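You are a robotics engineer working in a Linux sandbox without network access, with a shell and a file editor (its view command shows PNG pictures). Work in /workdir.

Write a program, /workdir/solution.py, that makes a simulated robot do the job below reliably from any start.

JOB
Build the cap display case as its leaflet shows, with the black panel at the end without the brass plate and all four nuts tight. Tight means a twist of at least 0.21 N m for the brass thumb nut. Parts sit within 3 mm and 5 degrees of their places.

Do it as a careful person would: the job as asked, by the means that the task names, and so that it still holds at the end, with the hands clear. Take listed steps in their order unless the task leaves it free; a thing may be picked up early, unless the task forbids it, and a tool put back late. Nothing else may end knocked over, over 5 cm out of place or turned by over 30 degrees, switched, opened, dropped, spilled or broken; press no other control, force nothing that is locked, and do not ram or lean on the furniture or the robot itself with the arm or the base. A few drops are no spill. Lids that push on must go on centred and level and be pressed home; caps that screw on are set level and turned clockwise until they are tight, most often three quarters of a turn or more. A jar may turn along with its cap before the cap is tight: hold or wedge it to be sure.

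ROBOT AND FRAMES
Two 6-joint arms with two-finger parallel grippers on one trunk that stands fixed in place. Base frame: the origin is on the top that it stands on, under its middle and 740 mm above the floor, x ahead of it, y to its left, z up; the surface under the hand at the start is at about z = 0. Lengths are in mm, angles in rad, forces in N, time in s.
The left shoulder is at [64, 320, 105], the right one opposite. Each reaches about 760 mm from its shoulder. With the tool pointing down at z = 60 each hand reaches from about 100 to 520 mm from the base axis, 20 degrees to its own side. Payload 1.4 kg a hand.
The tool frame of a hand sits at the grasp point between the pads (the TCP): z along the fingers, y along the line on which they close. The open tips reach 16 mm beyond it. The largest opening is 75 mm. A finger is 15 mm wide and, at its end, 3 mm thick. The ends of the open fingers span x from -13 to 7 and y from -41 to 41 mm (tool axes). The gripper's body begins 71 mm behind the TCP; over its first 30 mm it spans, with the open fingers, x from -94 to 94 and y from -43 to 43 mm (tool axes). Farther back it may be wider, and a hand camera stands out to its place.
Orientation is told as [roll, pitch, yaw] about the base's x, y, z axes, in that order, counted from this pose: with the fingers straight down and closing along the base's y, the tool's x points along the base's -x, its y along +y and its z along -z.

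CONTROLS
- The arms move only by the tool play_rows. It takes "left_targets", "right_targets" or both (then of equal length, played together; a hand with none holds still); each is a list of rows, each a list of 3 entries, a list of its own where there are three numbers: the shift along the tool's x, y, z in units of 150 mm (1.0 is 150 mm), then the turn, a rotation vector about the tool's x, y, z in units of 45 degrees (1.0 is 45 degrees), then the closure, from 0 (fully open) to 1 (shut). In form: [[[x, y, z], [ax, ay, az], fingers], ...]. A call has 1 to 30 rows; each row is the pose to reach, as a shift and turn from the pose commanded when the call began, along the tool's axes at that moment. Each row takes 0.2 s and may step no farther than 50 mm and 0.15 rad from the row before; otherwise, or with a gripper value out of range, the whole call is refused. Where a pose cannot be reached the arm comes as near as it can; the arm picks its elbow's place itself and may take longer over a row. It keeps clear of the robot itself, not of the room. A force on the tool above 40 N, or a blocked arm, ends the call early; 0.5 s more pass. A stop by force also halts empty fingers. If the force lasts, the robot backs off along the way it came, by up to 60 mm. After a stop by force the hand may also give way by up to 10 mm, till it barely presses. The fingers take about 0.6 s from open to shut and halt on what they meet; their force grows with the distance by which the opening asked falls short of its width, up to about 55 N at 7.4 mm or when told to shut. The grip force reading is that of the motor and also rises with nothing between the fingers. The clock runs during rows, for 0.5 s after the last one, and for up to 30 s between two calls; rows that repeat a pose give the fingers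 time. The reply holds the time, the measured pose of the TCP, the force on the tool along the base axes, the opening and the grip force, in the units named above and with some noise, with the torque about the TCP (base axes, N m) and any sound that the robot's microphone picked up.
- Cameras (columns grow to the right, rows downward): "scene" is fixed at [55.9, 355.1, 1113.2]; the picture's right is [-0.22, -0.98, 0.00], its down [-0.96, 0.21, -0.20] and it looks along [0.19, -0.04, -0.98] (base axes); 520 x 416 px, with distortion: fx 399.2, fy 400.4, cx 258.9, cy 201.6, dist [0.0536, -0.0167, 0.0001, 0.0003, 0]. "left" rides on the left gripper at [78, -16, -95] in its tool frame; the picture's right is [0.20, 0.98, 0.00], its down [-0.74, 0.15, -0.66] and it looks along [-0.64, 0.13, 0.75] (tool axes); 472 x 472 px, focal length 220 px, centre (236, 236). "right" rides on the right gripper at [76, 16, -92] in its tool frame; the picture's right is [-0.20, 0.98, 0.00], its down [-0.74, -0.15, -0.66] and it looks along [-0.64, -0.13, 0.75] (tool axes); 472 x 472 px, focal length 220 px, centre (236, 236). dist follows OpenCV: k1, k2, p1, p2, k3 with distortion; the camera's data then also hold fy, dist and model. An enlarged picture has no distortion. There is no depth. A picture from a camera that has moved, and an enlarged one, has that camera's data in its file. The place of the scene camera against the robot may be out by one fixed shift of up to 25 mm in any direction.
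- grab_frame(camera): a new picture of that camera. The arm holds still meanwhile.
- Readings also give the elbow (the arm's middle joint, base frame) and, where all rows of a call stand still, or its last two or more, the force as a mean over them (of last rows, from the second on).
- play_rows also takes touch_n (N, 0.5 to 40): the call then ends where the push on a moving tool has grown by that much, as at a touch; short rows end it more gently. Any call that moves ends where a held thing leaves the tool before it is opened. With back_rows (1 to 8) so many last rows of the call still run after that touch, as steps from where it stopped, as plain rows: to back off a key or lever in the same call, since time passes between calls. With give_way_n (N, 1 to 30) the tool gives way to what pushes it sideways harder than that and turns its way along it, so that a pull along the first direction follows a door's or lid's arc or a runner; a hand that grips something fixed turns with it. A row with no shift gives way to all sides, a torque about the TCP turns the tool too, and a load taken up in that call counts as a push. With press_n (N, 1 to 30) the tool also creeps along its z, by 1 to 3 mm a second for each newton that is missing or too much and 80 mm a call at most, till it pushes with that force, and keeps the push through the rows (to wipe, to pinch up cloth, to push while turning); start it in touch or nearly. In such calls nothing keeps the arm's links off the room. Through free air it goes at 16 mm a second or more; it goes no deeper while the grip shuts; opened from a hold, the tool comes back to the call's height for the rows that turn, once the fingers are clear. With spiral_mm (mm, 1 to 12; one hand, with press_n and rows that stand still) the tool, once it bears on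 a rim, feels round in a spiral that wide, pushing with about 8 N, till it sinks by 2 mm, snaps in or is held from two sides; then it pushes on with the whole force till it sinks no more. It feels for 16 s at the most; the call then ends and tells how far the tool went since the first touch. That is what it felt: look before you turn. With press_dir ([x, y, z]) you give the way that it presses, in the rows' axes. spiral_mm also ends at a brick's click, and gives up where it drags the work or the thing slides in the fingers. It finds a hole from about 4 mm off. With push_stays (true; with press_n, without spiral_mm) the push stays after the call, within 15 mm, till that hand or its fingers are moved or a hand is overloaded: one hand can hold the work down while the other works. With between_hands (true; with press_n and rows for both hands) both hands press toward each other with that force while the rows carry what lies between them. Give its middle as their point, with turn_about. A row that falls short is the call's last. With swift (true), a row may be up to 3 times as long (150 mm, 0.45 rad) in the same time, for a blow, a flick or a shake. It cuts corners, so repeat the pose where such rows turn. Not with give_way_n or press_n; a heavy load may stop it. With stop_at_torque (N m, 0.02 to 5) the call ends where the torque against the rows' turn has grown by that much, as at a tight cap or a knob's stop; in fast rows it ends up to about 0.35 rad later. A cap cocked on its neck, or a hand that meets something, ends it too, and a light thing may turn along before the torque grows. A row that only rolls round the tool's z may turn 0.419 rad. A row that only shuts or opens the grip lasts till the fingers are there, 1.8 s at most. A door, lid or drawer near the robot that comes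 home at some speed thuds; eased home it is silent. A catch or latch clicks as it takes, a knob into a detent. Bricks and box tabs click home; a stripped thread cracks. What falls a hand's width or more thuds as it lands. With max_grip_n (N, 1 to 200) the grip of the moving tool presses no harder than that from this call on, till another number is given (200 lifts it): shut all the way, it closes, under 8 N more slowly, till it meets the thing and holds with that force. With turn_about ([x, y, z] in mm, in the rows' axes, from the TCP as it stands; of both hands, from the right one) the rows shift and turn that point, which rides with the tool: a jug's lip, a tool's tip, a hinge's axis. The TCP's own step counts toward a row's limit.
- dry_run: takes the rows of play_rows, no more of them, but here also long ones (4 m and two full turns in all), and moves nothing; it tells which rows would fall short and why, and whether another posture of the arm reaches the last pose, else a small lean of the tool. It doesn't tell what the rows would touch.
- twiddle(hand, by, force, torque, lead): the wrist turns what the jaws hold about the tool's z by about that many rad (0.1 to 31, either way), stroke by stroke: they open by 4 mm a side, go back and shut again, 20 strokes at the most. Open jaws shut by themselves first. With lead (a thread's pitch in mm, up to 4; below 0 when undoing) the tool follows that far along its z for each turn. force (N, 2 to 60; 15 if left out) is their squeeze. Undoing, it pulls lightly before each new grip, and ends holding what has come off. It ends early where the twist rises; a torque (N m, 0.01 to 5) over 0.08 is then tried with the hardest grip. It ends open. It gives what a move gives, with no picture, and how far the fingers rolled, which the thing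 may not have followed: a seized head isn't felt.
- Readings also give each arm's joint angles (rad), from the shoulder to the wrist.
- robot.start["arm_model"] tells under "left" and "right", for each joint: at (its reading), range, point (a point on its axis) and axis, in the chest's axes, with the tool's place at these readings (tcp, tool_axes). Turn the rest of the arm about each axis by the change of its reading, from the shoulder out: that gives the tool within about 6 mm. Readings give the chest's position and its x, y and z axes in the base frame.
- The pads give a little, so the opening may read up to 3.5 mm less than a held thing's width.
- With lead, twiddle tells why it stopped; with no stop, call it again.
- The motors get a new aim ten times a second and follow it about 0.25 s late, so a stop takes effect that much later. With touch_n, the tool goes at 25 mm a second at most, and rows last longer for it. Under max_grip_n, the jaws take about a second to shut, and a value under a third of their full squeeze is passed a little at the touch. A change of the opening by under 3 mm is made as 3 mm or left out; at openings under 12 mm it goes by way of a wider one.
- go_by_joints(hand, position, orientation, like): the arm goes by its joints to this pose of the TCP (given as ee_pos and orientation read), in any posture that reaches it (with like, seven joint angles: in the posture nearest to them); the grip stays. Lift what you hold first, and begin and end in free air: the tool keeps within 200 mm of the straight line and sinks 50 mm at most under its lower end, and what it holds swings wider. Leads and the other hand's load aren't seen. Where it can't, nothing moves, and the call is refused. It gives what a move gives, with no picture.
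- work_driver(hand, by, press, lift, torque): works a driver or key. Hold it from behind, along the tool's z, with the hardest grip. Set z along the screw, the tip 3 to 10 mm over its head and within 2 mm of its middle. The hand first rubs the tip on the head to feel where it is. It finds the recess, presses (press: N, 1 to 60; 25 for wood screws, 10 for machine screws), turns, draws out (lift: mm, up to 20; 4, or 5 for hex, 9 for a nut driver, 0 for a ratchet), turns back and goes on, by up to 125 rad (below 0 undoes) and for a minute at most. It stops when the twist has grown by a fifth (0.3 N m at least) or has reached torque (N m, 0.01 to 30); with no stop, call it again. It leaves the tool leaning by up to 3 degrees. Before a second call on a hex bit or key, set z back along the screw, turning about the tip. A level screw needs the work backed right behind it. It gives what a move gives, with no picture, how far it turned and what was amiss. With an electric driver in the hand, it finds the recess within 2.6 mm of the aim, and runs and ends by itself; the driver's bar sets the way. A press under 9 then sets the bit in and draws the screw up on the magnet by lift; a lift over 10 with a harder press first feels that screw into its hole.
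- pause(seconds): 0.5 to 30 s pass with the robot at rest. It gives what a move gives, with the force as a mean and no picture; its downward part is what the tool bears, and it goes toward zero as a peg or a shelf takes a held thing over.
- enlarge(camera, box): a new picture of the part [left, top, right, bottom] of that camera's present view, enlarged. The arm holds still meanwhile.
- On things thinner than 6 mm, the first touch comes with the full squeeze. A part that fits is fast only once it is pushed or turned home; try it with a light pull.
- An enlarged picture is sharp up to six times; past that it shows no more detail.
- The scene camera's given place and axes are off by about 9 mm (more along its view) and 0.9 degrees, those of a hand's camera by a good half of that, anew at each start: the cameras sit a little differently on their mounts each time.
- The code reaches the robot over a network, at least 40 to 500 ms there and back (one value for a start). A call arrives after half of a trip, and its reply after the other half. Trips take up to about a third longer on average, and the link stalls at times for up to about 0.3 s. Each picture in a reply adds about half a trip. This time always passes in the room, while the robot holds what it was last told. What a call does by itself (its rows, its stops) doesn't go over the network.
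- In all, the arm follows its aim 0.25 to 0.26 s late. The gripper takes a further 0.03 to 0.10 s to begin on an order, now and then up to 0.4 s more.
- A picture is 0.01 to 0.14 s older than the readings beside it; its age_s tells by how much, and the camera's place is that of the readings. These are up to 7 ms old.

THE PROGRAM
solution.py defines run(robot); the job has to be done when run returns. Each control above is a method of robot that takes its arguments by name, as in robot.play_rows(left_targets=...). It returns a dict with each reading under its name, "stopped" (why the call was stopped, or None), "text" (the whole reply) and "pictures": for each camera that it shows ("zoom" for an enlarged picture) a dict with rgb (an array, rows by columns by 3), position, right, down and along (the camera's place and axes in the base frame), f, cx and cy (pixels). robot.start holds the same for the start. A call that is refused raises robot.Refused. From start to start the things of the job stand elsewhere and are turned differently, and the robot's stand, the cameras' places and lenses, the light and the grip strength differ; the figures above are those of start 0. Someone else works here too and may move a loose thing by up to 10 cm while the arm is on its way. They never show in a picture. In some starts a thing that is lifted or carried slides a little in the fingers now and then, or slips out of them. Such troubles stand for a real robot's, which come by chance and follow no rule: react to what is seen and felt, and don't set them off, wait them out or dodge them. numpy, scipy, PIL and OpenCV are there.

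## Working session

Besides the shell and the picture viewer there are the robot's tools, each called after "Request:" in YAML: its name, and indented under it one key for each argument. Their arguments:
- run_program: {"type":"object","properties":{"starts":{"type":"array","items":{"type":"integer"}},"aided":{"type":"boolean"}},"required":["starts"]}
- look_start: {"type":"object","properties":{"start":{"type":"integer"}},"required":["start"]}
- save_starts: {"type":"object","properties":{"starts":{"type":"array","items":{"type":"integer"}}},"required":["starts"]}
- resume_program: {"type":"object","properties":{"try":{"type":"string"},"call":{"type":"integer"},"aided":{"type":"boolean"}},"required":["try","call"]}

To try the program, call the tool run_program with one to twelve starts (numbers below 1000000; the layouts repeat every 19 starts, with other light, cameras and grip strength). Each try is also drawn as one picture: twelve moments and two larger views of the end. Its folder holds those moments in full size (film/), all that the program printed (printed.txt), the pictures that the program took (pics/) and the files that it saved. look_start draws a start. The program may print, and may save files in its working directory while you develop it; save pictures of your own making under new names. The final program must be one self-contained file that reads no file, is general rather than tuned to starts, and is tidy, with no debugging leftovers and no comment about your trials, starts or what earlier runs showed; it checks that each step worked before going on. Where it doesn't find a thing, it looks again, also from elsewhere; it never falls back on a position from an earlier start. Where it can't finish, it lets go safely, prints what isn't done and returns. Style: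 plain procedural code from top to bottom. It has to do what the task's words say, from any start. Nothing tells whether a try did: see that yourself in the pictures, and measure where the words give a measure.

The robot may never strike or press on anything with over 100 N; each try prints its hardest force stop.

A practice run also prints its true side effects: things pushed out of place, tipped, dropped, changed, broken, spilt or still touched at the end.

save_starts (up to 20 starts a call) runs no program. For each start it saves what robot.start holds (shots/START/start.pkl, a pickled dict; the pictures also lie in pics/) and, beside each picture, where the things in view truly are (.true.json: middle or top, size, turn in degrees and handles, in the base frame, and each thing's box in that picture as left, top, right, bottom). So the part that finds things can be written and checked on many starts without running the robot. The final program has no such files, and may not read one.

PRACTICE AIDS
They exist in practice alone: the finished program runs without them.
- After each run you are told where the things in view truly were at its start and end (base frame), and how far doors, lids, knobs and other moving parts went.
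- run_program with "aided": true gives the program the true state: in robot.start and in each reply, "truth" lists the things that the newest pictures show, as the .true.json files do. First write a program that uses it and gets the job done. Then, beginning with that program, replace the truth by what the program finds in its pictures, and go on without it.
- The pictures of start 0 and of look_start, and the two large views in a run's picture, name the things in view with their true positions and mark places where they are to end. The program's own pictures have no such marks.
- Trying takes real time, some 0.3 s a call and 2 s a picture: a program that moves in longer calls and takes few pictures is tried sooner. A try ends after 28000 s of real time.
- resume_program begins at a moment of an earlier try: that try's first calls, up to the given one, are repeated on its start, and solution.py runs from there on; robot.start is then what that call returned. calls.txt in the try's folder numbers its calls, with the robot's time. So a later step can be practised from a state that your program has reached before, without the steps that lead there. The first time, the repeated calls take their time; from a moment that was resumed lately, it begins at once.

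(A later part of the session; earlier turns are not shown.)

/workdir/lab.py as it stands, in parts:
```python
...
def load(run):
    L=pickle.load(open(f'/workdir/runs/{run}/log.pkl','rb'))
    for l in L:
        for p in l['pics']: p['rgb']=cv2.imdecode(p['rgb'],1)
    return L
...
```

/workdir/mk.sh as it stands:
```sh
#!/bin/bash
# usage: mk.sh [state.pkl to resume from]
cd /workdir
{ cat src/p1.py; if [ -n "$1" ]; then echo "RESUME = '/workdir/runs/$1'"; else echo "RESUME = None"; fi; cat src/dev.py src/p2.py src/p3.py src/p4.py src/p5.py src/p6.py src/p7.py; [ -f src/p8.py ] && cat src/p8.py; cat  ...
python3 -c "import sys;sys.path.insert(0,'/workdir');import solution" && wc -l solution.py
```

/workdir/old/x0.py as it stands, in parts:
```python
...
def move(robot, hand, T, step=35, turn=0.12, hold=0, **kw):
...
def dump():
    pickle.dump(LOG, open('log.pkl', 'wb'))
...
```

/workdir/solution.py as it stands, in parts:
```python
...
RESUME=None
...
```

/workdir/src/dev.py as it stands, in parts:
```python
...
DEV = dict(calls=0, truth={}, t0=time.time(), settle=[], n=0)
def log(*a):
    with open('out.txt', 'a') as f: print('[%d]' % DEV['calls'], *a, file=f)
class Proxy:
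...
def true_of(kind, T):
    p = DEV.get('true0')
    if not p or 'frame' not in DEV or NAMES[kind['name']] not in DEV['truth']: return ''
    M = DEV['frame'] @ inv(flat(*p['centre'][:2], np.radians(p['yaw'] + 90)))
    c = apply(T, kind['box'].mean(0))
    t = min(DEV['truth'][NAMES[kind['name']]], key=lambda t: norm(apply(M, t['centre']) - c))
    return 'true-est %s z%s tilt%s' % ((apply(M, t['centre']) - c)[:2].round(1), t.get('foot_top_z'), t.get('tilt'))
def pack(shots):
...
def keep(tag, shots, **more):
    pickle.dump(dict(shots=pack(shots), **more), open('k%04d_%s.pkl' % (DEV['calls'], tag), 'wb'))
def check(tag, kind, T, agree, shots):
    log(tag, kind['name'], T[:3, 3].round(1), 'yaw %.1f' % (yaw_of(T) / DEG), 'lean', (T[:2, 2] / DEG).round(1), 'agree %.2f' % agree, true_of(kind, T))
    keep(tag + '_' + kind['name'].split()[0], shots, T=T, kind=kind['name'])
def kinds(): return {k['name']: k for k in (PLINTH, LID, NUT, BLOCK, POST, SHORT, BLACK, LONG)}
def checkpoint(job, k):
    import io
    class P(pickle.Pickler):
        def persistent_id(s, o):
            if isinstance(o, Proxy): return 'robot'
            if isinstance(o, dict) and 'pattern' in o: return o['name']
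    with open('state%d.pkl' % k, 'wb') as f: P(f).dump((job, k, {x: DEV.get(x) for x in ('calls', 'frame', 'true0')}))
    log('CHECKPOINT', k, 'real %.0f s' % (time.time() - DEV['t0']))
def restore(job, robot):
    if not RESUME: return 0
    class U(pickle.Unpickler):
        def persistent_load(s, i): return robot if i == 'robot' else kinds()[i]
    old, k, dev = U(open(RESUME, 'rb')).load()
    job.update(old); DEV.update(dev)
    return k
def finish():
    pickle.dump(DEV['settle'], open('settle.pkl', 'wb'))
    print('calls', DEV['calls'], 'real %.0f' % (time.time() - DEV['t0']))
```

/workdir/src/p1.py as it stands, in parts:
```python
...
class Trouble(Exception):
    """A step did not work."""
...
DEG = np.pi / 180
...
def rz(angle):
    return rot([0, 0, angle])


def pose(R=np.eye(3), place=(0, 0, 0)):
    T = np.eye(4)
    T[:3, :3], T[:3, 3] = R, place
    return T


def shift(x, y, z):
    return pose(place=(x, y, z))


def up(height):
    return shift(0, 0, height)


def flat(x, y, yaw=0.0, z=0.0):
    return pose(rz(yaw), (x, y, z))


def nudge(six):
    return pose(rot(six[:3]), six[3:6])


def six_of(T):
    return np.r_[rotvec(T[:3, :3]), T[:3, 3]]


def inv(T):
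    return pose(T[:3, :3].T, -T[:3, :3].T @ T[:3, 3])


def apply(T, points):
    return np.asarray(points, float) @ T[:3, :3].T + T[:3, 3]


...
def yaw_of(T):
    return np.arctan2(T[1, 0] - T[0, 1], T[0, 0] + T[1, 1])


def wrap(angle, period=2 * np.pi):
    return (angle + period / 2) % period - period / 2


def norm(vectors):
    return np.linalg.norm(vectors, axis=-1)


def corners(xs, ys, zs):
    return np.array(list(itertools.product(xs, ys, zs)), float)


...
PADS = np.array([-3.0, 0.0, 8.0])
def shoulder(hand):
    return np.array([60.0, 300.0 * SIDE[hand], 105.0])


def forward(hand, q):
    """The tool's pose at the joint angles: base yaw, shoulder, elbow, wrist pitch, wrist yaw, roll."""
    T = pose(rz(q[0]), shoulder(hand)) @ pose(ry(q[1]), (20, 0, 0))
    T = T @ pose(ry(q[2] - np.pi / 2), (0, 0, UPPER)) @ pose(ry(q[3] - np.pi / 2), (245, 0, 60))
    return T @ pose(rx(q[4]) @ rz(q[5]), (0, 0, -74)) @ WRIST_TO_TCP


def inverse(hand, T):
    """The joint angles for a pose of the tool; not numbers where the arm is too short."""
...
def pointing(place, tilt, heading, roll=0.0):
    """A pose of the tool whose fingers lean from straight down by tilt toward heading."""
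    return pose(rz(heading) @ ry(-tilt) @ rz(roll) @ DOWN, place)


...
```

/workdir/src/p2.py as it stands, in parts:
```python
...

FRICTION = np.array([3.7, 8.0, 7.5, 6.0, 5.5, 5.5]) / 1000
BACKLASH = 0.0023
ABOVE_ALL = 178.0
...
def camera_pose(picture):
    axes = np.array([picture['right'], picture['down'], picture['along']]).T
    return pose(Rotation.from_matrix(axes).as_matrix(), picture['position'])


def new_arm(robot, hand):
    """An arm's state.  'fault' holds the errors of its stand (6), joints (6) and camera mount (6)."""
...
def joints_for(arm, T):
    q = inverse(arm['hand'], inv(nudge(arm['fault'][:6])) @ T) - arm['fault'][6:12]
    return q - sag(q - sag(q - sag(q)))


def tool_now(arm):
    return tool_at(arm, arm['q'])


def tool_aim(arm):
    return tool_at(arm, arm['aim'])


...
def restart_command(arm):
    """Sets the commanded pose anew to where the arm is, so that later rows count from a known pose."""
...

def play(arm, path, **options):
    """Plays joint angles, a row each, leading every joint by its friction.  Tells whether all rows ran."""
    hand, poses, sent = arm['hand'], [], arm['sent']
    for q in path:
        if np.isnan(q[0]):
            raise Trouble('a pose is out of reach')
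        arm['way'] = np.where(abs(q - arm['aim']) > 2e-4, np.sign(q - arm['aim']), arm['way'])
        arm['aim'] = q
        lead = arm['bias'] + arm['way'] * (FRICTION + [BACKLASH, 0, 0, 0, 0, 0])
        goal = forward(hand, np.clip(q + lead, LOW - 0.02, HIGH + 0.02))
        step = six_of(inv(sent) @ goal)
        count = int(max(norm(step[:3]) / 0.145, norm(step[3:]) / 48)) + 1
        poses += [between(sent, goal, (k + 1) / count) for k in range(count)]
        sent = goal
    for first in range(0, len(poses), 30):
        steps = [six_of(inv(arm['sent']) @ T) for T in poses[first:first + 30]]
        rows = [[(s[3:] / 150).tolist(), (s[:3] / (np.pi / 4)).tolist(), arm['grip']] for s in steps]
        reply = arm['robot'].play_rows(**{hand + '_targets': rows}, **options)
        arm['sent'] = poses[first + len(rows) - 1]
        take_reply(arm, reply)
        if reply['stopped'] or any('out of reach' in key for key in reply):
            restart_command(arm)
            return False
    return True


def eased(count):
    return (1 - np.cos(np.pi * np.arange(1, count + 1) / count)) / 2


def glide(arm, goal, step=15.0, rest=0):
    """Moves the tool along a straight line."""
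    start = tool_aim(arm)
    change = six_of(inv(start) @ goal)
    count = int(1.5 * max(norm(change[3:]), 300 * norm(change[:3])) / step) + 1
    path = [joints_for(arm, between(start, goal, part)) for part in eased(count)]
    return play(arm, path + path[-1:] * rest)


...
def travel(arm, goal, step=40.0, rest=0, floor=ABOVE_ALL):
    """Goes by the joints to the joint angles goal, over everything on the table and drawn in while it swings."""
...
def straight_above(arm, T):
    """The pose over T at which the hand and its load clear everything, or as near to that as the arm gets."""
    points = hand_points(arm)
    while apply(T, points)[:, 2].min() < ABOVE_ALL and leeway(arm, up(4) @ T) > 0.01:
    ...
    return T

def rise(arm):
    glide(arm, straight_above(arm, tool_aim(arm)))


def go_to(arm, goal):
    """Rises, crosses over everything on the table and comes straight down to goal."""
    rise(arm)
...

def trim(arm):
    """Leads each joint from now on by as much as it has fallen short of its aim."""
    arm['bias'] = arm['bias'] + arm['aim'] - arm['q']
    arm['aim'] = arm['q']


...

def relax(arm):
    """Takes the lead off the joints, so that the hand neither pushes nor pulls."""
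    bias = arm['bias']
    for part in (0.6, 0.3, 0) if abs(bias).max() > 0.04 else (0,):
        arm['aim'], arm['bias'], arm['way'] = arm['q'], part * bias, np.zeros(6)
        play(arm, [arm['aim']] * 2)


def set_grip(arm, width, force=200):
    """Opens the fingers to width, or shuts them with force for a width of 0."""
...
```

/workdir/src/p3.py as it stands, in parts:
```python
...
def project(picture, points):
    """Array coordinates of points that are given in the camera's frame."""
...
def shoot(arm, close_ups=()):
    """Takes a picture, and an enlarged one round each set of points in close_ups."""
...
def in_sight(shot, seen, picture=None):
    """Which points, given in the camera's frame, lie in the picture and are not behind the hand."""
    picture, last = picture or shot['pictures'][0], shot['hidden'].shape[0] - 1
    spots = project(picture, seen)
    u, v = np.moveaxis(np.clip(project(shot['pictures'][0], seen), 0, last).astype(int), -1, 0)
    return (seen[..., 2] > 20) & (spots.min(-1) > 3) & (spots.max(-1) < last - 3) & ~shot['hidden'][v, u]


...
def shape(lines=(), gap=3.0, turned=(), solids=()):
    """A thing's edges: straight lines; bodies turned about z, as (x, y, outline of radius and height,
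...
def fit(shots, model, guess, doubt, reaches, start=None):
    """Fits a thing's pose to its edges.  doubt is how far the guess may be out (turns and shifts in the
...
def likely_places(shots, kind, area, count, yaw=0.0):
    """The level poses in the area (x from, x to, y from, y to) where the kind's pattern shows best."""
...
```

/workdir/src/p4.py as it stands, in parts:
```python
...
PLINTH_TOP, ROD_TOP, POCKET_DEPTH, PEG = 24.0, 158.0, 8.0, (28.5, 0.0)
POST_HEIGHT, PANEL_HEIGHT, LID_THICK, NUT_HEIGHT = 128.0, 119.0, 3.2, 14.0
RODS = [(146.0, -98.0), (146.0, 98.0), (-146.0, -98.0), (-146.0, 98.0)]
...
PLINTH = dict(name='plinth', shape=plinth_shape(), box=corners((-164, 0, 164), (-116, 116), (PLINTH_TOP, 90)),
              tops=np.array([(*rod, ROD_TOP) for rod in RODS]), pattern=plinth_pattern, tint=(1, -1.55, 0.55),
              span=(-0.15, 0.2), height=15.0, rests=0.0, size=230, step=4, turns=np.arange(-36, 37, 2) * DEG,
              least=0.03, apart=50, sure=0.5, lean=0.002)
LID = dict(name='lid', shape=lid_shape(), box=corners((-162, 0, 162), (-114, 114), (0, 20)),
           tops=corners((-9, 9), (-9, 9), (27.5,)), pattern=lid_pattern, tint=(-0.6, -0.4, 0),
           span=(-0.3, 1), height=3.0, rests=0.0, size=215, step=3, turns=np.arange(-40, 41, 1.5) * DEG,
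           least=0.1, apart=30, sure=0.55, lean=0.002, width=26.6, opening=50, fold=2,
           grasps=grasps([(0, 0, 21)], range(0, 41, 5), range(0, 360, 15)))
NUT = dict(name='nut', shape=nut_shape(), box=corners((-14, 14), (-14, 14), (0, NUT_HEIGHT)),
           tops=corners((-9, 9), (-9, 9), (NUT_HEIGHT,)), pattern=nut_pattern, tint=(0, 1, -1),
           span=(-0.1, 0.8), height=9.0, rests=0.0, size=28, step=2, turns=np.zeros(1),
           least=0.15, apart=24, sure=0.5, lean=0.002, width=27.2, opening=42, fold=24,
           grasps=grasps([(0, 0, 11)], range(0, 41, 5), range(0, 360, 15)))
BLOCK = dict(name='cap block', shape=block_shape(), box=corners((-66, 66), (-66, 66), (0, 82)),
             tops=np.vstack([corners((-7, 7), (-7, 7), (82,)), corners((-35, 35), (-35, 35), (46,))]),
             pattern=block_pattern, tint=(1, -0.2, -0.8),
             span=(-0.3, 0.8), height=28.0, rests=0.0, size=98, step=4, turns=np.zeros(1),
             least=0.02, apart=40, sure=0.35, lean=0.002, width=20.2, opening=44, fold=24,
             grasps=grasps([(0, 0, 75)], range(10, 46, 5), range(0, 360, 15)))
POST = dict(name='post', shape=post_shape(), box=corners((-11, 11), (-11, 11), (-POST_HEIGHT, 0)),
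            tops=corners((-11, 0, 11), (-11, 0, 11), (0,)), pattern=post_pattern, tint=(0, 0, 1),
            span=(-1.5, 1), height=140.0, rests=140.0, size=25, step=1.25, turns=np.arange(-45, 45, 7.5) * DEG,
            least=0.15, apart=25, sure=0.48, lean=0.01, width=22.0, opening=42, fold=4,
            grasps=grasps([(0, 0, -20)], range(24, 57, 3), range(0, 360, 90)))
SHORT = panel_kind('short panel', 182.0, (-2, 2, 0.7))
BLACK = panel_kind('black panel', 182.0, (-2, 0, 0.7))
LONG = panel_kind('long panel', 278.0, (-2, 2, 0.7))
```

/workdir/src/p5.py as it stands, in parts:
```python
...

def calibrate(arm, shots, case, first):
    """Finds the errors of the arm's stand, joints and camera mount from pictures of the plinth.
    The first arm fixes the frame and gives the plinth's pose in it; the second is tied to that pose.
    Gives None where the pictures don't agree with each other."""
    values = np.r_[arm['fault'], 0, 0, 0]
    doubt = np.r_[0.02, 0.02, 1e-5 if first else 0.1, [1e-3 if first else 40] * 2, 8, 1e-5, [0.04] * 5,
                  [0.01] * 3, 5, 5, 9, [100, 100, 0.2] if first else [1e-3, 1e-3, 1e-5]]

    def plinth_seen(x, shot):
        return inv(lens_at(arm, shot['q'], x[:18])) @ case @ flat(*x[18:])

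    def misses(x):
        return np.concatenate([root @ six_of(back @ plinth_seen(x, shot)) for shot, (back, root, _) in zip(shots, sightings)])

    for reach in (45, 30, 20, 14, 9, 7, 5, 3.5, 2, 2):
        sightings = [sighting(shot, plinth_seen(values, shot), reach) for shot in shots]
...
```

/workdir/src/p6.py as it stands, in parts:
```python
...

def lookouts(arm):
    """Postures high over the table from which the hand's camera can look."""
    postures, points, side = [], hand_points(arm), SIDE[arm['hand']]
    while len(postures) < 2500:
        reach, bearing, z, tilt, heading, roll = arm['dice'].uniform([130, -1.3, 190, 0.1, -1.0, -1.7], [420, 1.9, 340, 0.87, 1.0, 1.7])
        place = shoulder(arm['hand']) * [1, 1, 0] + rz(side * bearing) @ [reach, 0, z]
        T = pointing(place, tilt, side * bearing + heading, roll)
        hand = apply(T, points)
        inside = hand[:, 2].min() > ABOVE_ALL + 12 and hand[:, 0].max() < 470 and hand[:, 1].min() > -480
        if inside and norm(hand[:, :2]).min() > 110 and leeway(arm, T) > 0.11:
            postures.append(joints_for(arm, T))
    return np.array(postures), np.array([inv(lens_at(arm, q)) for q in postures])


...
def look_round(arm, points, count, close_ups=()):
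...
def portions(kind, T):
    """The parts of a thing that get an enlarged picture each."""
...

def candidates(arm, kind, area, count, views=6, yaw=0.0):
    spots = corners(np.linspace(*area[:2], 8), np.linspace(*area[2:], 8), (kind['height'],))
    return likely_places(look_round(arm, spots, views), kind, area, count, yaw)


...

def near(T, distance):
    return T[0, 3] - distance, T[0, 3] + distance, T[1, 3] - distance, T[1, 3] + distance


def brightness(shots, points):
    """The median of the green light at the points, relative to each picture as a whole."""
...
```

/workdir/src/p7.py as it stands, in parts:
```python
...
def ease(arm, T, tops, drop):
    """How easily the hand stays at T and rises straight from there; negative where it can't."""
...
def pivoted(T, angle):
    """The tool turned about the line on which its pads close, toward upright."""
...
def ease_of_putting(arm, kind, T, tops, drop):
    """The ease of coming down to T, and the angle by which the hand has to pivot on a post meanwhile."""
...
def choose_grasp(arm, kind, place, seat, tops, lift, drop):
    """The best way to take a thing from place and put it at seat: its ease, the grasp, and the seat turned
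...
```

```bash
cd /workdir; cat > src/e1.py <<'E'
def run(robot):
    robot = Proxy(robot); arm = new_arm(robot, 'left'); L = []
    play(arm, [arm['q'] - [0, 0.5 * part, 0, 0, 0, 0] for part in eased(8)]); restart_command(arm)
    global FRICTION, BACKLASH
    F0 = FRICTION.copy(); rng = np.random.default_rng(0)
    for T0 in (pointing((423, 240, 275), .62, .22), pointing((183, -16, 275), .62, -1.35), pointing((443, 132, 262), .85, -1.35)):
      for rep in range(2):
        for S in range(5):
            T = shift(*rng.uniform(-4, 4, 3)) @ T0; tip = apply(inv(T), T[:3, 3] - [0, 0, 110]); target = apply(T, tip)
            FRICTION = F0; arm['bias'] = np.zeros(6)
            travel(arm, joints_for(arm, shift(*rng.uniform(-15, 15, 2), 8) @ T), floor=0); glide(arm, T, 8, rest=1)
            cmd = arm['aim'] + arm['way'] * F0; qg = arm['aim']; FRICTION = np.zeros(6); E = []; amp = 0.8; way = arm['way'].copy()
            for k in range(11):
                now = tool_now(arm); e = target - apply(now, tip); E.append(e)
                if k == 10: break
                dq = joints_for(arm, shift(*e) @ now) - arm['q']
                if S == 0:
                    cmd = cmd + 0.8 * (qg - arm['q']); play(arm, [cmd] * 2)
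                if S == 1:
                    cmd = cmd + 0.9 * dq; play(arm, [cmd] * 2)
                if S == 2:
                    new = np.where(abs(dq) > 1e-3, np.sign(dq), way); cmd = cmd + 0.7 * dq + (new - way) * 0.4 * F0; way = new; play(arm, [cmd] * 2)
                if S == 3:
                    if k: amp = amp + 0.2 if norm(E[-2] - e) < .3 * norm(e) else amp - 0.15 if norm(E[-2] - e) > 1.2 * norm(E[-2]) else amp
                    play(arm, [arm['q'] + dq + amp * F0 * np.tanh(dq / 1e-3), arm['q'] + dq / 2])
                if S == 4:
                    if k: amp = amp + 0.25 if norm(E[-2] - e) < .3 * norm(e) else amp - 0.2 if norm(E[-2] - e) > 1.2 * norm(E[-2]) else amp
                    play(arm, [joints_for(arm, shift(*(e + e / norm(e) * amp * 3)) @ now), arm['q'] + dq / 2])
            L.append((S, np.array(E))); arm['aim'] = arm['q']
    pickle.dump(L, open('e1.pkl', 'wb'))
E
{ cat src/p1.py; echo "RESUME=None"; cat src/dev.py src/p2.py src/p3.py src/e1.py; } > solution.py
```

```text
(no output)
```

Request:
run_program:
  starts: [17,2]

```text
start 17: the program ran to its end; ended at 425 s after 363 calls; force stops 0; side effects: none; picture: runs/015_start17/film.png
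truly, at the start (base frame, mm): case plinth middle [323.0, 311.0, 79.0], turned -92.0 degrees; slotted post middle [95.0, 590.0, 76.0], turned -84.0 degrees; slotted post middle [159.0, 597.0, 76.0], turned -84.0 degrees; slotted post middle [102.0, 527.0, 76.0], turned -84.0 degrees; slotted post middle [166.0, 534.0, 76.0], turned -84.0 degrees; short panel middle [379.0, 479.0, 68.0], turned 3.0 degrees; back panel middle [377.0, 517.0, 68.0], turned 3.0 degrees; long panel middle [375.0, 555.0, 68.0], turned 3.0 degrees; long panel middle [373.0, 593.0, 68.0], turned 3.0 degrees; cap block middle [507.0, 716.0, 41.0], turned 77.0 degrees; case lid middle [355.0, 45.0, 14.0], turned -90.0 degrees; brass thumb nut middle [122.0, -93.0, 7.0], turned 86.0 degrees; brass thumb nut middle [322.0, -164.0, 7.0], turned 165.0 degrees; brass thumb nut middle [297.0, -219.0, 7.0], turned -137.0 degrees; brass thumb nut middle [380.0, -187.0, 7.0], turned 31.0 degrees; button tin middle [388.0, -325.0, 13.0], turned -90.0 degrees
truly, at the end (base frame, mm): case plinth middle [323.0, 311.0, 79.0], turned -92.0 degrees; slotted post middle [95.0, 590.0, 76.0], turned -84.0 degrees; slotted post middle [159.0, 597.0, 76.0], turned -84.0 degrees; slotted post middle [102.0, 527.0, 76.0], turned -84.0 degrees; slotted post middle [166.0, 534.0, 76.0], turned -84.0 degrees; short panel middle [379.0, 479.0, 68.0], turned 3.0 degrees; back panel middle [377.0, 517.0, 68.0], turned 3.0 degrees; long panel middle [375.0, 555.0, 68.0], turned 3.0 degrees; long panel middle [373.0, 593.0, 68.0], turned 3.0 degrees; cap block middle [507.0, 716.0, 41.0], turned 77.0 degrees; case lid middle [355.0, 45.0, 14.0], turned -90.0 degrees; brass thumb nut middle [122.0, -93.0, 7.0],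 turned 86.0 degrees; brass thumb nut middle [322.0, -164.0, 7.0], turned 165.0 degrees; brass thumb nut middle [297.0, -219.0, 7.0], turned -137.0 degrees; brass thumb nut middle [380.0, -187.0, 7.0], turned 31.0 degrees; button tin middle [388.0, -325.0, 13.0], turned -90.0 degrees

start 2: the program ran to its end; ended at 380 s after 363 calls; force stops 0; side effects: none; picture: runs/015_start2/film.png
truly, at the start (base frame, mm): case plinth middle [336.0, 219.0, 79.0], turned -92.0 degrees; slotted post middle [102.0, 525.0, 76.0], turned -61.0 degrees; slotted post middle [158.0, 555.0, 76.0], turned -61.0 degrees; slotted post middle [133.0, 469.0, 76.0], turned -61.0 degrees; slotted post middle [189.0, 499.0, 76.0], turned -61.0 degrees; short panel middle [424.0, 385.0, 67.0], turned -2.0 degrees; back panel middle [423.0, 417.0, 68.0], turned -2.0 degrees; long panel middle [425.0, 455.0, 68.0], turned -2.0 degrees; long panel middle [426.0, 493.0, 68.0], turned -2.0 degrees; cap block middle [491.0, 610.0, 41.0], turned -180.0 degrees; case lid middle [280.0, -79.0, 14.0], turned 84.0 degrees; brass thumb nut middle [201.0, -282.0, 7.0], turned 46.0 degrees; brass thumb nut middle [321.0, -269.0, 7.0], turned 44.0 degrees; brass thumb nut middle [384.0, -329.0, 7.0], turned -127.0 degrees; brass thumb nut middle [491.0, -252.0, 7.0], turned 0.0 degrees; post holder middle [145.0, 512.0, 14.0], turned -61.0 degrees
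truly, at the end (base frame, mm): case plinth middle [336.0, 219.0, 79.0], turned -92.0 degrees; slotted post middle [102.0, 525.0, 76.0], turned -61.0 degrees; slotted post middle [158.0, 555.0, 76.0], turned -61.0 degrees; slotted post middle [133.0, 469.0, 76.0], turned -61.0 degrees; slotted post middle [189.0, 499.0, 76.0], turned -61.0 degrees; short panel middle [424.0, 385.0, 67.0], turned -2.0 degrees; back panel middle [423.0, 417.0, 68.0], turned -2.0 degrees; long panel middle [425.0, 455.0, 68.0], turned -2.0 degrees; long panel middle [426.0, 493.0, 68.0], turned -2.0 degrees; cap block middle [491.0, 610.0, 41.0], turned -180.0 degrees; case lid middle [280.0, -79.0, 14.0], turned 84.0 degrees; brass thumb nut middle [201.0, -282.0, 7.0], turned 46.0 degrees; brass thumb nut middle [321.0, -269.0, 7.0], turned 44.0 degrees; brass thumb nut middle [384.0, -329.0, 7.0], turned -127.0 degrees; brass thumb nut middle [491.0, -252.0, 7.0], turned 0.0 degrees; button tin middle [388.0, -425.0, 13.0], turned -90.0 degrees
```

```bash
cd /workdir; cat > tmp/v.py <<'E'
import sys;sys.path.insert(0,'.')
from lab import *
L=sum([pickle.load(open(f,'rb')) for f in glob.glob('runs/015_*/e1.pkl')],[])
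for S in range(5):
    E=np.array([l[1] for l in L if l[0]==S]);d=np.linalg.norm(E[...,:2],axis=-1)
    print(S,'median',np.median(d,0).round(1),'best so far p50',np.median(np.minimum.accumulate(d,1),0)[[2,4,6,10]],'p90',np.percentile(np.minimum.accumulate(d,1),90,axis=0)[[2,4,6,10]],'z',np.median(abs(E[:,4:,2])).round(1))
E
OMP_NUM_THREADS=1 python3 tmp/v.py
```

```text
0 median [0.7 0.7 0.6 0.5 0.7 0.5 0.7 0.6 0.6 0.7 0.8] best so far p50 [0.35 0.25 0.25 0.22] p90 [0.8  0.56 0.47 0.35] z 1.0
1 median [0.7 0.7 0.9 0.7 0.7 0.7 0.6 0.3 0.4 0.7 0.6] best so far p50 [0.61 0.33 0.23 0.13] p90 [0.96 0.74 0.54 0.32] z 0.7
2 median [0.9 0.8 0.8 0.7 1.1 0.8 0.7 0.9 0.8 0.6 0.9] best so far p50 [0.72 0.42 0.29 0.23] p90 [0.96 0.85 0.54 0.49] z 1.6
3 median [1.1 1.1 1.1 1.2 1.6 1.5 1.3 1.5 1.5 1.4 1.4] best so far p50 [1.01 0.91 0.79 0.79] p90 [1.38 1.35 1.35 1.35] z 1.3
4 median [1.  1.2 0.9 0.5 0.6 0.6 0.9 0.7 0.6 0.7 0.6] best so far p50 [0.71 0.52 0.48 0.29] p90 [1.17 0.88 0.87 0.52] z 0.5
```

```bash
cd /workdir; python3 - <<'E'
import re
s=open('src/p2.py').read()
s=s.replace('''FRICTION = np.array([3.7, 8.0, 7.5, 6.0, 5.5, 5.5]) / 1000
''','''FRICTION = np.array([6.0, 8.0, 7.5, 6.0, 5.5, 5.5]) / 1000
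STIFFNESS = np.array([80.0, 80.0, 80.0, 10.0, 10.0, 10.0]) * 1000
''')
a=s.index('def play(');b=s.index('        goal = forward(hand, np.clip(q + lead')
s=s[:a]+'''def give(arm, q, point, force):
    """How far the soft joints have to be led for this point of the tool to push with force."""
    here = apply(forward(arm['hand'], q), point)
    slopes = [(apply(forward(arm['hand'], q + 1e-4 * change), point) - here) / 1e-4 for change in np.eye(6)]
    return np.array(slopes) @ force / STIFFNESS


def play(arm, path, push=0.0, **options):
    """Plays joint angles, a row each, leading every joint by its friction and by push.  Tells whether all rows ran."""
    hand, poses, sent = arm['hand'], [], arm['sent']
    for q in path:
        if np.isnan(q[0]):
            raise Trouble('a pose is out of reach')
        arm['way'] = np.clip(arm['way'] + (q - arm['aim']) / 0.003, -1, 1)
        arm['aim'] = q
        lead = arm['bias'] + arm['way'] * FRICTION + push
'''+s[b:]
a=s.index('def trim(');b=s.index('def relax(')
s=s[:a]+'''def trim(arm, gain=0.7):
    """After a move: leads each joint from now on by what it has fallen short of its aim."""
    arm['bias'] = arm['bias'] + gain * (arm['aim'] - arm['q'])


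def settle(arm, goal, near=1.0, points=PADS[None]):
    """Brings the tool to goal in free air, till these points of it are that near to their places sideways."""
    if abs(joints_for(arm, goal) - arm['aim']).max() > 1e-6:
        glide(arm, goal, 5, rest=1)
    for k in range(14):
        miss = apply(tool_now(arm), points) - apply(goal, points)
        if norm(miss * [1, 1, 0.35]).max() < near * (1 + k / 20):
            break
        lead = 0.8 * (arm['aim'] - arm['q'])
        way = np.clip(arm['way'] + lead / FRICTION, -1, 1) if k else arm['way']
        arm['bias'], arm['way'] = arm['bias'] + lead - (way - arm['way']) * FRICTION, way
        play(arm, [arm['aim']] * 2)
    DEV['settle'].append((near, k, norm(miss * [1, 1, 0.35]).max()))


'''+s[b:]
s=s.replace('def glide(arm, goal, step=15.0, rest=0):','def glide(arm, goal, step=15.0, rest=0, push=0.0):').replace('return play(arm, path + path[-1:] * rest)','return play(arm, path + path[-1:] * rest, push)')
s=s.replace('''def rise(arm):
    glide(arm, straight_above(arm, tool_aim(arm)))
''','''def rise(arm):
    here = tool_aim(arm)
    above = straight_above(arm, here)
    if above is not here:
        glide(arm, above)
''')
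open('src/p2.py','w').write(s)

s=open('src/p3.py').read()
s=s.replace('''    picture, last = picture or shot['pictures'][0], shot['hidden'].shape[0] - 1
    spots = project(picture, seen)
    u, v = np.moveaxis(np.clip(project(shot['pictures'][0], seen), 0, last).astype(int), -1, 0)
    return (seen[..., 2] > 20) & (spots.min(-1) > 3) & (spots.max(-1) < last - 3) & ~shot['hidden'][v, u]
''','''    picture, last = picture or shot['pictures'][0], np.array(shot['hidden'].shape[::-1]) - 1
    spots = project(picture, seen)
    u, v = np.moveaxis(np.clip(project(shot['pictures'][0], seen), 0, last).astype(int), -1, 0)
    return (seen[..., 2] > 20) & ((spots > 3) & (spots < last - 3)).all(-1) & ~shot['hidden'][v, u]
''')
open('src/p3.py','w').write(s)

s=open('src/p6.py').read()
a=s.index('def candidates(');b=s.index('def near(')
s=s[:a]+'''def park(arm, bearing=None):
    """Puts the hand out of the way, high up and to its own side."""
    bearing = PARKED[arm['hand']] if bearing is None else bearing
    rise(arm)
    travel(arm, joints_for(arm, pointing(shoulder(arm['hand']) + rz(bearing) @ [230, 0, 165], 0.55, bearing)))


def overview(job, kind, area):
    """Enlarged pictures from the scene camera that together show the area."""
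    robot, shots, reach = job['left']['robot'], [], kind['size']
    whole = robot.start['pictures']['scene']
    xs, ys = (np.linspace(low - reach, high + reach, int((high - low + 2 * reach) / (220 * kind['step'])) + 2)
              for low, high in (area[:2], area[2:]))
    for x, y in itertools.product(zip(xs, xs[1:]), zip(ys, ys[1:])):
        spots = project(whole, apply(inv(job['scene camera']), corners(x, y, (kind['height'],))))
        box = np.clip([spots.min(0) - 3, spots.max(0) + 3], 0, whole['rgb'].shape[1::-1]).astype(int)
        if (box[1] - box[0]).min() > 20:
            picture = robot.enlarge(camera='scene', box=box.ravel().tolist())['pictures']['zoom']
            shots.append(dict(pictures=[picture], eye=job['scene camera'], hidden=np.zeros(picture['rgb'].shape[:2], bool)))
    return shots


def candidates(job, arm, kind, area, count, yaw=0.0):
    """Places where a thing of this kind may be: first from above, then by the hand's camera from ever more sides."""
    park(job['right'])
    park(job['left'], -0.7 if area[2] + area[3] > 700 else None)
    shots = overview(job, kind, area)
    keep('over_' + kind['name'].split()[0], shots)
    if arm is job['right']:
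        park(job['left'])
    yield from likely_places(shots, kind, area, count, yaw) if shots else []
    spots = corners(np.linspace(*area[:2], 8), np.linspace(*area[2:], 8), (kind['height'],))
    for views in (8, 14):
        log('HAND SEARCH', kind['name'], views)
        yield from likely_places(look_round(arm, spots, views), kind, area, count, yaw)


def locate(arm, kind, guess, views=3):
    """Looks closely at a thing that should be near guess.  Gives the thing, or None."""
    shots = look_round(arm, apply(guess, np.vstack([kind['box'], kind['tops']])), views, portions(kind, guess))
    reaches = (12, 8, 5, 3, 2, 1.5) if kind['step'] > 2 else (6, 4, 3, 2, 1.5)
    T, agree, _ = fit(shots, kind['shape'], guess, [kind['lean']] * 2 + [0.1, 8, 8, 0.5], reaches)
    check('locate', kind, T, agree, shots, guess)
    return dict(kind=kind, pose=T, shots=shots) if agree > kind['sure'] else None


def search(job, arm, kind, area, count=1, yaw=0.0, allowed=lambda T: True):
    """Finds so many things of a kind in the area."""
    found = []
    for guess in candidates(job, arm, kind, area, count + 4, yaw):
        if allowed(guess) and all(norm((guess - other['pose'])[:2, 3]) > kind['apart'] for other in found):
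            thing = locate(arm, kind, guess)
            if thing and allowed(thing['pose']):
                found.append(thing)
            if len(found) == count:
                return found
    raise Trouble(f"the {kind['name']} is not to be seen")


'''+s[b:]
s=s.replace("def lookouts(arm):","PARKED = {'left': 1.2, 'right': -0.55}\n\n\ndef lookouts(arm):")
open('src/p6.py','w').write(s)
s=open('src/dev.py').read()
s=s.replace("def check(tag, kind, T, agree, shots):\n    log(tag, kind['name'], T[:3, 3].round(1),","def check(tag, kind, T, agree, shots, guess):\n    d = six_of(inv(guess) @ T)\n    log(tag, kind['name'], T[:3, 3].round(1), 'd', (d[:3] / DEG).round(1), d[3:].round(1),")
s=s.replace("shots, T=T, kind=kind['name'])","shots, T=T, guess=guess, kind=kind['name'])")
s=s.replace("return 'true-est %s z%s tilt%s' % ((apply(M, t['centre']) - c)[:2].round(1), t.get('foot_top_z'), t.get('tilt'))","return 'err%s' % (apply(M, t['centre']) - c)[:2].round(0)")
open('src/dev.py','w').write(s)
E
cat > src/p8.py <<'E'
# ---------------------------------------------------------------- taking and putting

def tops_but(job, thing):
    return np.vstack([apply(other['pose'], other['kind']['tops']) for other in job['things'] if other is not thing])


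def close_in(arm, goal):
    """Comes down the last stretch with open fingers."""
    glide(arm, up(14) @ goal, 10, rest=1)
    trim(arm)
    settle(arm, goal, 1.2)


def grip_thing(arm, thing, grasp):
    """Takes hold of a thing, after a last look that it is still there."""
    kind = thing['kind']
    set_grip(arm, kind['opening'])
    go_to(arm, up(45) @ thing['pose'] @ grasp)
    shot = shoot(arm, portions(kind, thing['pose']))
    T, agree, _ = fit([shot], kind['shape'], thing['pose'], [kind['lean'] / 4] * 2 + [0.01, 1, 1, 0.2], (4, 3, 2, 1.5))
    check('hover', kind, T, agree, [shot], thing['pose'])
    if agree < kind['sure'] - 0.15:
        raise Trouble(f"the {kind['name']} is no longer in its place")
    thing['pose'] = T
    close_in(arm, T @ grasp)
    set_grip(arm, 0)
    log('gripped', arm['width'], six_of(inv(T @ grasp) @ tool_now(arm)) * [57, 57, 57, 1, 1, 1])
    check_hold(arm, kind)


def check_hold(arm, kind):
    if not kind['width'] - 4.5 < arm['width'] < kind['width'] + 2 or arm['width'] < 0.8:
        log('WIDTH', arm['width'])
        raise Trouble(f"the {kind['name']} is not in the fingers")


def let_go(arm, opening):
    relax(arm)
    set_grip(arm, opening)
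    arm['load'] = np.zeros((0, 3))
    glide(arm, up(30) @ tool_aim(arm), 8)


def haul(arm, goal):
    """Pulls what the fingers hold along the table, leading the joints more and more till it follows."""
    for _ in range(30):
        left = (goal - tool_now(arm))[:2, 3]
        log('haul', left, tool_now(arm)[2, 3] - goal[2, 3], arm['bias'] * 1000, arm['force'], arm['torque'])
        DEV.setdefault('stiff', []).append((arm['q'], inverse(arm['hand'], arm['sent']) - arm['q'], arm['force'], arm['torque']))
        if norm(left) < 2.5:
            return
        trim(arm, 1)
        arm['aim'] = arm['q']
        if norm(arm['force']) > 28 or not glide(arm, shift(*-left * max(1 - 18 / norm(left), 0), 0) @ goal, 8, rest=1):
            break
    raise Trouble('it does not slide')


def look_at_load(job, arm, thing, held, spots):
    """The pose of the held thing in the tool's frame, as a picture shows it against the case."""
    kind, case = thing['kind'], job['case']['pose']
    guess = tool_now(arm) @ held
    shot = shoot(arm, [spots] + portions(kind, guess))
    seen, agree, _ = fit([shot], PLINTH['shape'], case, [0.002] * 3 + [0.7] * 3, (3, 2, 1.5))
    check('case', PLINTH, seen, agree, [shot], case)
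    T, agree, _ = fit([shot], kind['shape'], tool_now(arm) @ held, [0.02] * 3 + [1.5] * 3, (5, 3, 2, 1.5))
    check('held', kind, T, agree, [shot], tool_now(arm) @ held)
    return inv(tool_now(arm)) @ case @ inv(seen) @ T


def height_over(arm, seated, tips):
    """How high these points of the tool are over their places when the tool is at seated."""
    return (apply(tool_now(arm), tips) - apply(seated, tips))[:, 2]


def stir(arm, seated, tips, radius):
    """Presses the held thing down lightly and moves it round in a circle."""
    level = up(height_over(arm, seated, tips).mean()) @ seated
    path = [joints_for(arm, shift(*rz(turn) @ [radius * min(turn, 1, 4 * np.pi - turn), 0, 0]) @ level) for turn in np.linspace(0, 4 * np.pi, 22)]
    play(arm, path, give(arm, arm['aim'], tips.mean(0), [0, 0, -3]))


def lower(arm, seated, tips, low):
    """Lowers the held thing till it is at most low over its seat, stirring it where it stalls."""
    stalls = 0
    while True:
        height = height_over(arm, seated, tips).max()
        log('lower %.1f' % height, (apply(tool_now(arm), tips) - apply(seated, tips)).round(1).tolist(), arm['force'], arm['width'])
        if height < low:
            return
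        glide(arm, up(max(height - 24, low - 7)) @ seated, 5, rest=1)
        if height_over(arm, seated, tips).max() > max(height - 3, low):
            stalls += 1
            if stalls > 6:
                raise Trouble('it does not go in')
            log('STIR', stalls, height_over(arm, seated, tips))
            stir(arm, seated, tips, 0.5 + 0.6 * stalls)


def carry(job, arm, thing, seat, lift, entry, tips):
    """Takes a thing and puts it at seat.  Its points tips have to be threaded from entry over the seat on."""
    kind, tops = thing['kind'], tops_but(job, thing)
    worth, grasp, seat = choose_grasp(arm, kind, thing['pose'], seat, tops, lift, entry + 8)
    log('grasp', kind['name'], '%.2f tilt %.0f' % (worth, np.arccos(-grasp[2, 2]) / DEG))
    grip_thing(arm, thing, grasp)
    held = inv(grasp)
    arm['load'] = apply(held, kind['box'])
    glide(arm, up(30) @ tool_aim(arm), 6, rest=1)
    log('lifted', (tool_now(arm) - tool_aim(arm))[:3, 3], arm['force'], arm['width'])
    trim(arm)
    go_to(arm, up(entry + 12) @ seat @ grasp)
    trim(arm)
    settle(arm, up(entry + 8) @ seat @ grasp, 2)
    check_hold(arm, kind)
    if entry:
        held = look_at_load(job, arm, thing, held, apply(up(entry) @ seat, tips[:1]) + corners((-20, 20), (-20, 20), (-15, 20)))
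    seated, tips = seat @ inv(held), apply(held, tips)
    if entry:
        settle(arm, up(entry + 3) @ seated, 0.5, tips)
        lower(arm, seated, tips, entry - 5)
    angle = ease_of_putting(arm, kind, seated, tops, entry + 8)[1]
    if angle:
        lower(arm, seated, tips, entry / 2 + 4)
        set_grip(arm, 0, 10)
        glide(arm, pivoted(tool_aim(arm), angle), 8, rest=2)
        set_grip(arm, 0)
        tips = apply(inv(pivoted(seated, angle)) @ seated, tips)
        seated = pivoted(seated, angle)
    lower(arm, seated, tips, 1.5)
    let_go(arm, kind['opening'])
    thing['pose'] = seat


E
cat > src/p9.py <<'E'
# ---------------------------------------------------------------- the job

MIDDLE, RIGHT_SIDE = (220, 430, 60, 400), (60, 660, -440, 140)
WORK_PLACE, LID_PLACE = flat(301, 99, 13 * DEG), flat(352, -156, 8 * DEG)


def of_kind(job, kind):
    return [thing for thing in job['things'] if thing['kind'] is kind and not thing.get('built')]


def learn_errors(job, arm):
    """Finds the plinth and learns the arm's errors from pictures of it."""
    for guess in candidates(job, arm, PLINTH, MIDDLE, 1):
        points = apply(guess, corners((-150, 0, 150), (-100, 0, 100), (PLINTH_TOP,)))
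        shots = look_round(arm, points, 20, portions(PLINTH, guess))
        case = calibrate(arm, shots, guess, arm is job['left'])
        log('cal', arm['hand'], np.array(DEV['cal']), guess[:2, 3], yaw_of(guess) / DEG, None if case is None else np.r_[case[:2, 3], yaw_of(case) / DEG], arm['fault'][:6])
        keep('cal_' + arm['hand'], shots)
        if case is not None:
            arm['lookouts'] = lookouts(arm)
            return case
    raise Trouble('the plinth is not to be seen clearly')


def get_ready(job):
    for arm in job['left'], job['right']:
        play(arm, [arm['q'] - [0, 0.5 * part, 0, 0, 0, 0] for part in eased(8)])
        restart_command(arm)
        arm['lookouts'] = lookouts(arm)
    case = job['case']['pose'] = learn_errors(job, job['left'])
    DEV['frame'] = case.copy()
    park(job['left'])
    shots = overview(job, PLINTH, near(case, 40))
    for guess in likely_places(shots, PLINTH, near(case, 70), 1):
        seen, agree, _ = fit(shots, PLINTH['shape'], guess, [0.015, 0.015, 0.05, 10, 10, 25], (14, 10, 7, 5, 3, 2))
        check('scene', PLINTH, seen, agree, shots, case)
        job['scene camera'] = case @ inv(seen) @ job['scene camera']
    right = job['right']
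    right['fault'][:6] = six_of(case @ inv(learn_errors(job, right)) @ nudge(right['fault'][:6]))
    right['lookouts'] = lookouts(right)


def find_parts(job):
    arm = job['left']
    job['things'] += search(job, arm, POST, (20, 450, 400, 780), 4)
    job['things'] += search(job, arm, BLOCK, (280, 680, 420, 800))
    panels = search(job, arm, LONG, (180, 500, 300, 680), 2)
    rack = panels[0]['pose']

    def in_rack(T):
        apart = all(abs((inv(panel['pose']) @ T)[1, 3]) > 20 for panel in panels)
        return apart and abs((inv(rack) @ T)[0, 3]) < 20 and abs(wrap(yaw_of(T) - yaw_of(rack), np.pi)) < 0.07
    for kind in SHORT, BLACK:
        panels += search(job, arm, kind, near(rack, 140), 1, yaw_of(rack), in_rack)
    log('bright', np.array([brightness(p['shots'], apply(p['pose'], p['kind']['tops'])) for p in panels]))
    job['things'] += panels
    arm = job['right']
    lid = search(job, arm, LID, (200, 460, -220, 160))
    job['things'] += lid + search(job, arm, NUT, RIGHT_SIDE, 4, allowed=lambda T: norm((T - lid[0]['pose'])[:2, 3]) > 60)
    for thing in job['things']:
        thing.pop('shots', None)


def gather_nuts(job):
    arm, lid = job['right'], of_kind(job, LID)[0]
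    for nut, (x, y) in zip(of_kind(job, NUT), corners((-60, 60), (-48, 48), (0,))[:, :2]):
        carry(job, arm, nut, lid['pose'] @ shift(x, y, LID_THICK), 40, 0, np.zeros((1, 3)))


def slide_lid(job):
    arm, lid = job['right'], of_kind(job, LID)[0]
    worth, grasp, seat = choose_grasp(arm, LID, lid['pose'], LID_PLACE, tops_but(job, lid), 40, 40)
    seat = LID_PLACE
    grip_thing(arm, lid, grasp)
    haul(arm, pose(lid['pose'][:3, :3], seat[:3, 3]) @ grasp)
    glide(arm, seat @ grasp, 8, rest=1)
    let_go(arm, LID['opening'])
    moved = locate(arm, LID, seat)['pose'] @ inv(lid['pose'])
    for thing in [lid] + of_kind(job, NUT):
        thing['pose'] = moved @ thing['pose']
    park(arm)


def drag_plinth(job, handle, move):
    """Drags the plinth by its peg or a rod; handle is the point of it for the pads."""
    arm, case = job['left'], job['case']['pose']
    start, way = apply(case, handle), np.arctan2(move[1], move[0])
    grips = [pointing(start, tilt * DEG, way + side) @ shift(*-PADS) for tilt in (0, 10, 20) for side in (np.pi / 2, -np.pi / 2)]
    tops = tops_but(job, job['case'])
    grip = max(grips, key=lambda T: min(ease(arm, T, tops, 50), ease(arm, shift(*move, 0) @ T, tops, 50), 0.15) - T[2, 2])
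    log('drag', handle, move, 'tilt', np.arccos(-grip[2, 2]) / DEG, ease(arm, grip, tops, 50))
    set_grip(arm, 36)
    go_to(arm, up(40) @ grip)
    close_in(arm, grip)
    set_grip(arm, 0)
    log('gripped', arm['width'])
    haul(arm, shift(*move, 0) @ grip)
    arm_at = apply(tool_now(arm), PADS)
    let_go(arm, 36)
    lever = (start - case[:3, 3])[:2]
    turn = (lever[0] * move[1] - lever[1] * move[0]) / (135 ** 2 + lever @ lever)
    guess = flat(*arm_at[:2], yaw_of(case) + turn) @ shift(-handle[0], -handle[1], 0)
    found = locate(arm, PLINTH, guess) or search(job, arm, PLINTH, near(guess, 60))[0]
    job['case']['pose'] = found['pose']


def move_plinth(job):
    pivot = np.array([80.0, 54.0, 0.0])
    for _ in range(7):
        case = job['case']['pose']
        off, turn = (apply(WORK_PLACE, pivot) - apply(case, pivot))[:2], wrap(yaw_of(WORK_PLACE) - yaw_of(case))
        log('plinth', six_of(inv(WORK_PLACE) @ case) * [57, 57, 57, 1, 1, 1], off, turn / DEG)
        if norm(apply(case, PLINTH['tops'])[:, :2] - apply(WORK_PLACE, PLINTH['tops'])[:, :2]).max() < 9:
            return
        if norm(off) > 6 + 60 * abs(turn):
            drag_plinth(job, (*PEG, 35), off)
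        else:
            rod = (*RODS[2], 118)
            swing = apply(case @ shift(*pivot) @ flat(0, 0, turn) @ shift(*-pivot), rod) - apply(case, rod)
            drag_plinth(job, rod, swing[:2] + off)
    raise Trouble('the plinth does not come to a place where the arm reaches all of it')


def build_in(job, kind, seat, lift, entry, tips):
    arm, seat = job['left'], job['case']['pose'] @ seat
    thing = max(of_kind(job, kind), key=lambda thing: choose_grasp(arm, kind, thing['pose'], seat, tops_but(job, thing), lift, entry + 8)[0])
    carry(job, arm, thing, seat, lift, entry, np.array(tips, float))
    thing['built'] = True
    locate(arm, kind, thing['pose'])


def put_block(job):
    build_in(job, BLOCK, flat(*PEG, 0, PLINTH_TOP), 40, 19, [(0, 0, 0)])


def put_post(job, rod):
    build_in(job, POST, flat(*rod, 0, 144), 70, 142, [(0, 0, -POST_HEIGHT)])


STEPS = [('getting ready', get_ready), ('finding the parts', find_parts), ('nuts to lid', gather_nuts), ('lid', slide_lid), ('plinth', move_plinth), ('block', put_block)]
STEPS += [('post', lambda job, k=k: put_post(job, RODS[k])) for k in (0, 3, 1, 2)]


def run(robot):
    robot = Proxy(robot)
    job = dict(left=new_arm(robot, 'left'), right=new_arm(robot, 'right'), case=dict(kind=PLINTH, pose=None)) if not RESUME else {}
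    if not RESUME:
        job['things'], job['scene camera'] = [job['case']], camera_pose(robot.start['pictures']['scene'])
    first = restore(job, robot)
    for k, (name, step) in list(enumerate(STEPS))[first:]:
        try:
            log('STEP', k, name)
            step(job)
            checkpoint(job, k + 1)
        except Trouble as trouble:
            log('TROUBLE', trouble)
            print(f'Not done: {name}, as {trouble}.')
            break
    finish()
E
python3 - <<'E'
s=open('/workdir/src/p5.py').read()
s=s.replace('''def calibrate(arm, shots, case, first):
    """Finds the errors of the arm's stand, joints and camera mount from pictures of the plinth.
    The first arm fixes the frame and gives the plinth's pose in it; the second is tied to that pose.
    Gives None where the pictures don't agree with each other."""
    values = np.r_[arm['fault'], 0, 0, 0]
    doubt = np.r_[0.02, 0.02, 1e-5 if first else 0.1, [1e-3 if first else 40] * 2, 8, 1e-5, [0.04] * 5,
                  [0.01] * 3, 5, 5, 9, [100, 100, 0.2] if first else [1e-3, 1e-3, 1e-5]]
''','''def calibrate(arm, shots, case):
    """Finds the errors of the arm's stand, joints and camera mount from pictures of the plinth.
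    Gives the plinth's pose as this arm sees it, or None where the pictures don't agree with each other."""
    values = np.zeros(21)
    doubt = np.r_[0.02, 0.02, 1e-5, 1e-3, 1e-3, 8, 1e-5, [0.04] * 5, [0.01] * 3, 5, 5, 9, 100, 100, 0.2]
''').replace('> 0.8:','> 1.0:')
open('/workdir/src/p5.py','w').write(s)
s=open('/workdir/src/p9.py').read()
s=s.replace("calibrate(arm, shots, guess, arm is job['left'])","calibrate(arm, shots, guess)")
open('/workdir/src/p9.py','w').write(s)
s=open('/workdir/src/dev.py').read()
s=s.replace("pickle.dump(DEV['settle'], open('settle.pkl', 'wb'))","pickle.dump((DEV['settle'], DEV.get('stiff')), open('settle.pkl', 'wb'))")
open('/workdir/src/dev.py','w').write(s)
E
./mk.sh
```

```text
1322 solution.py
```

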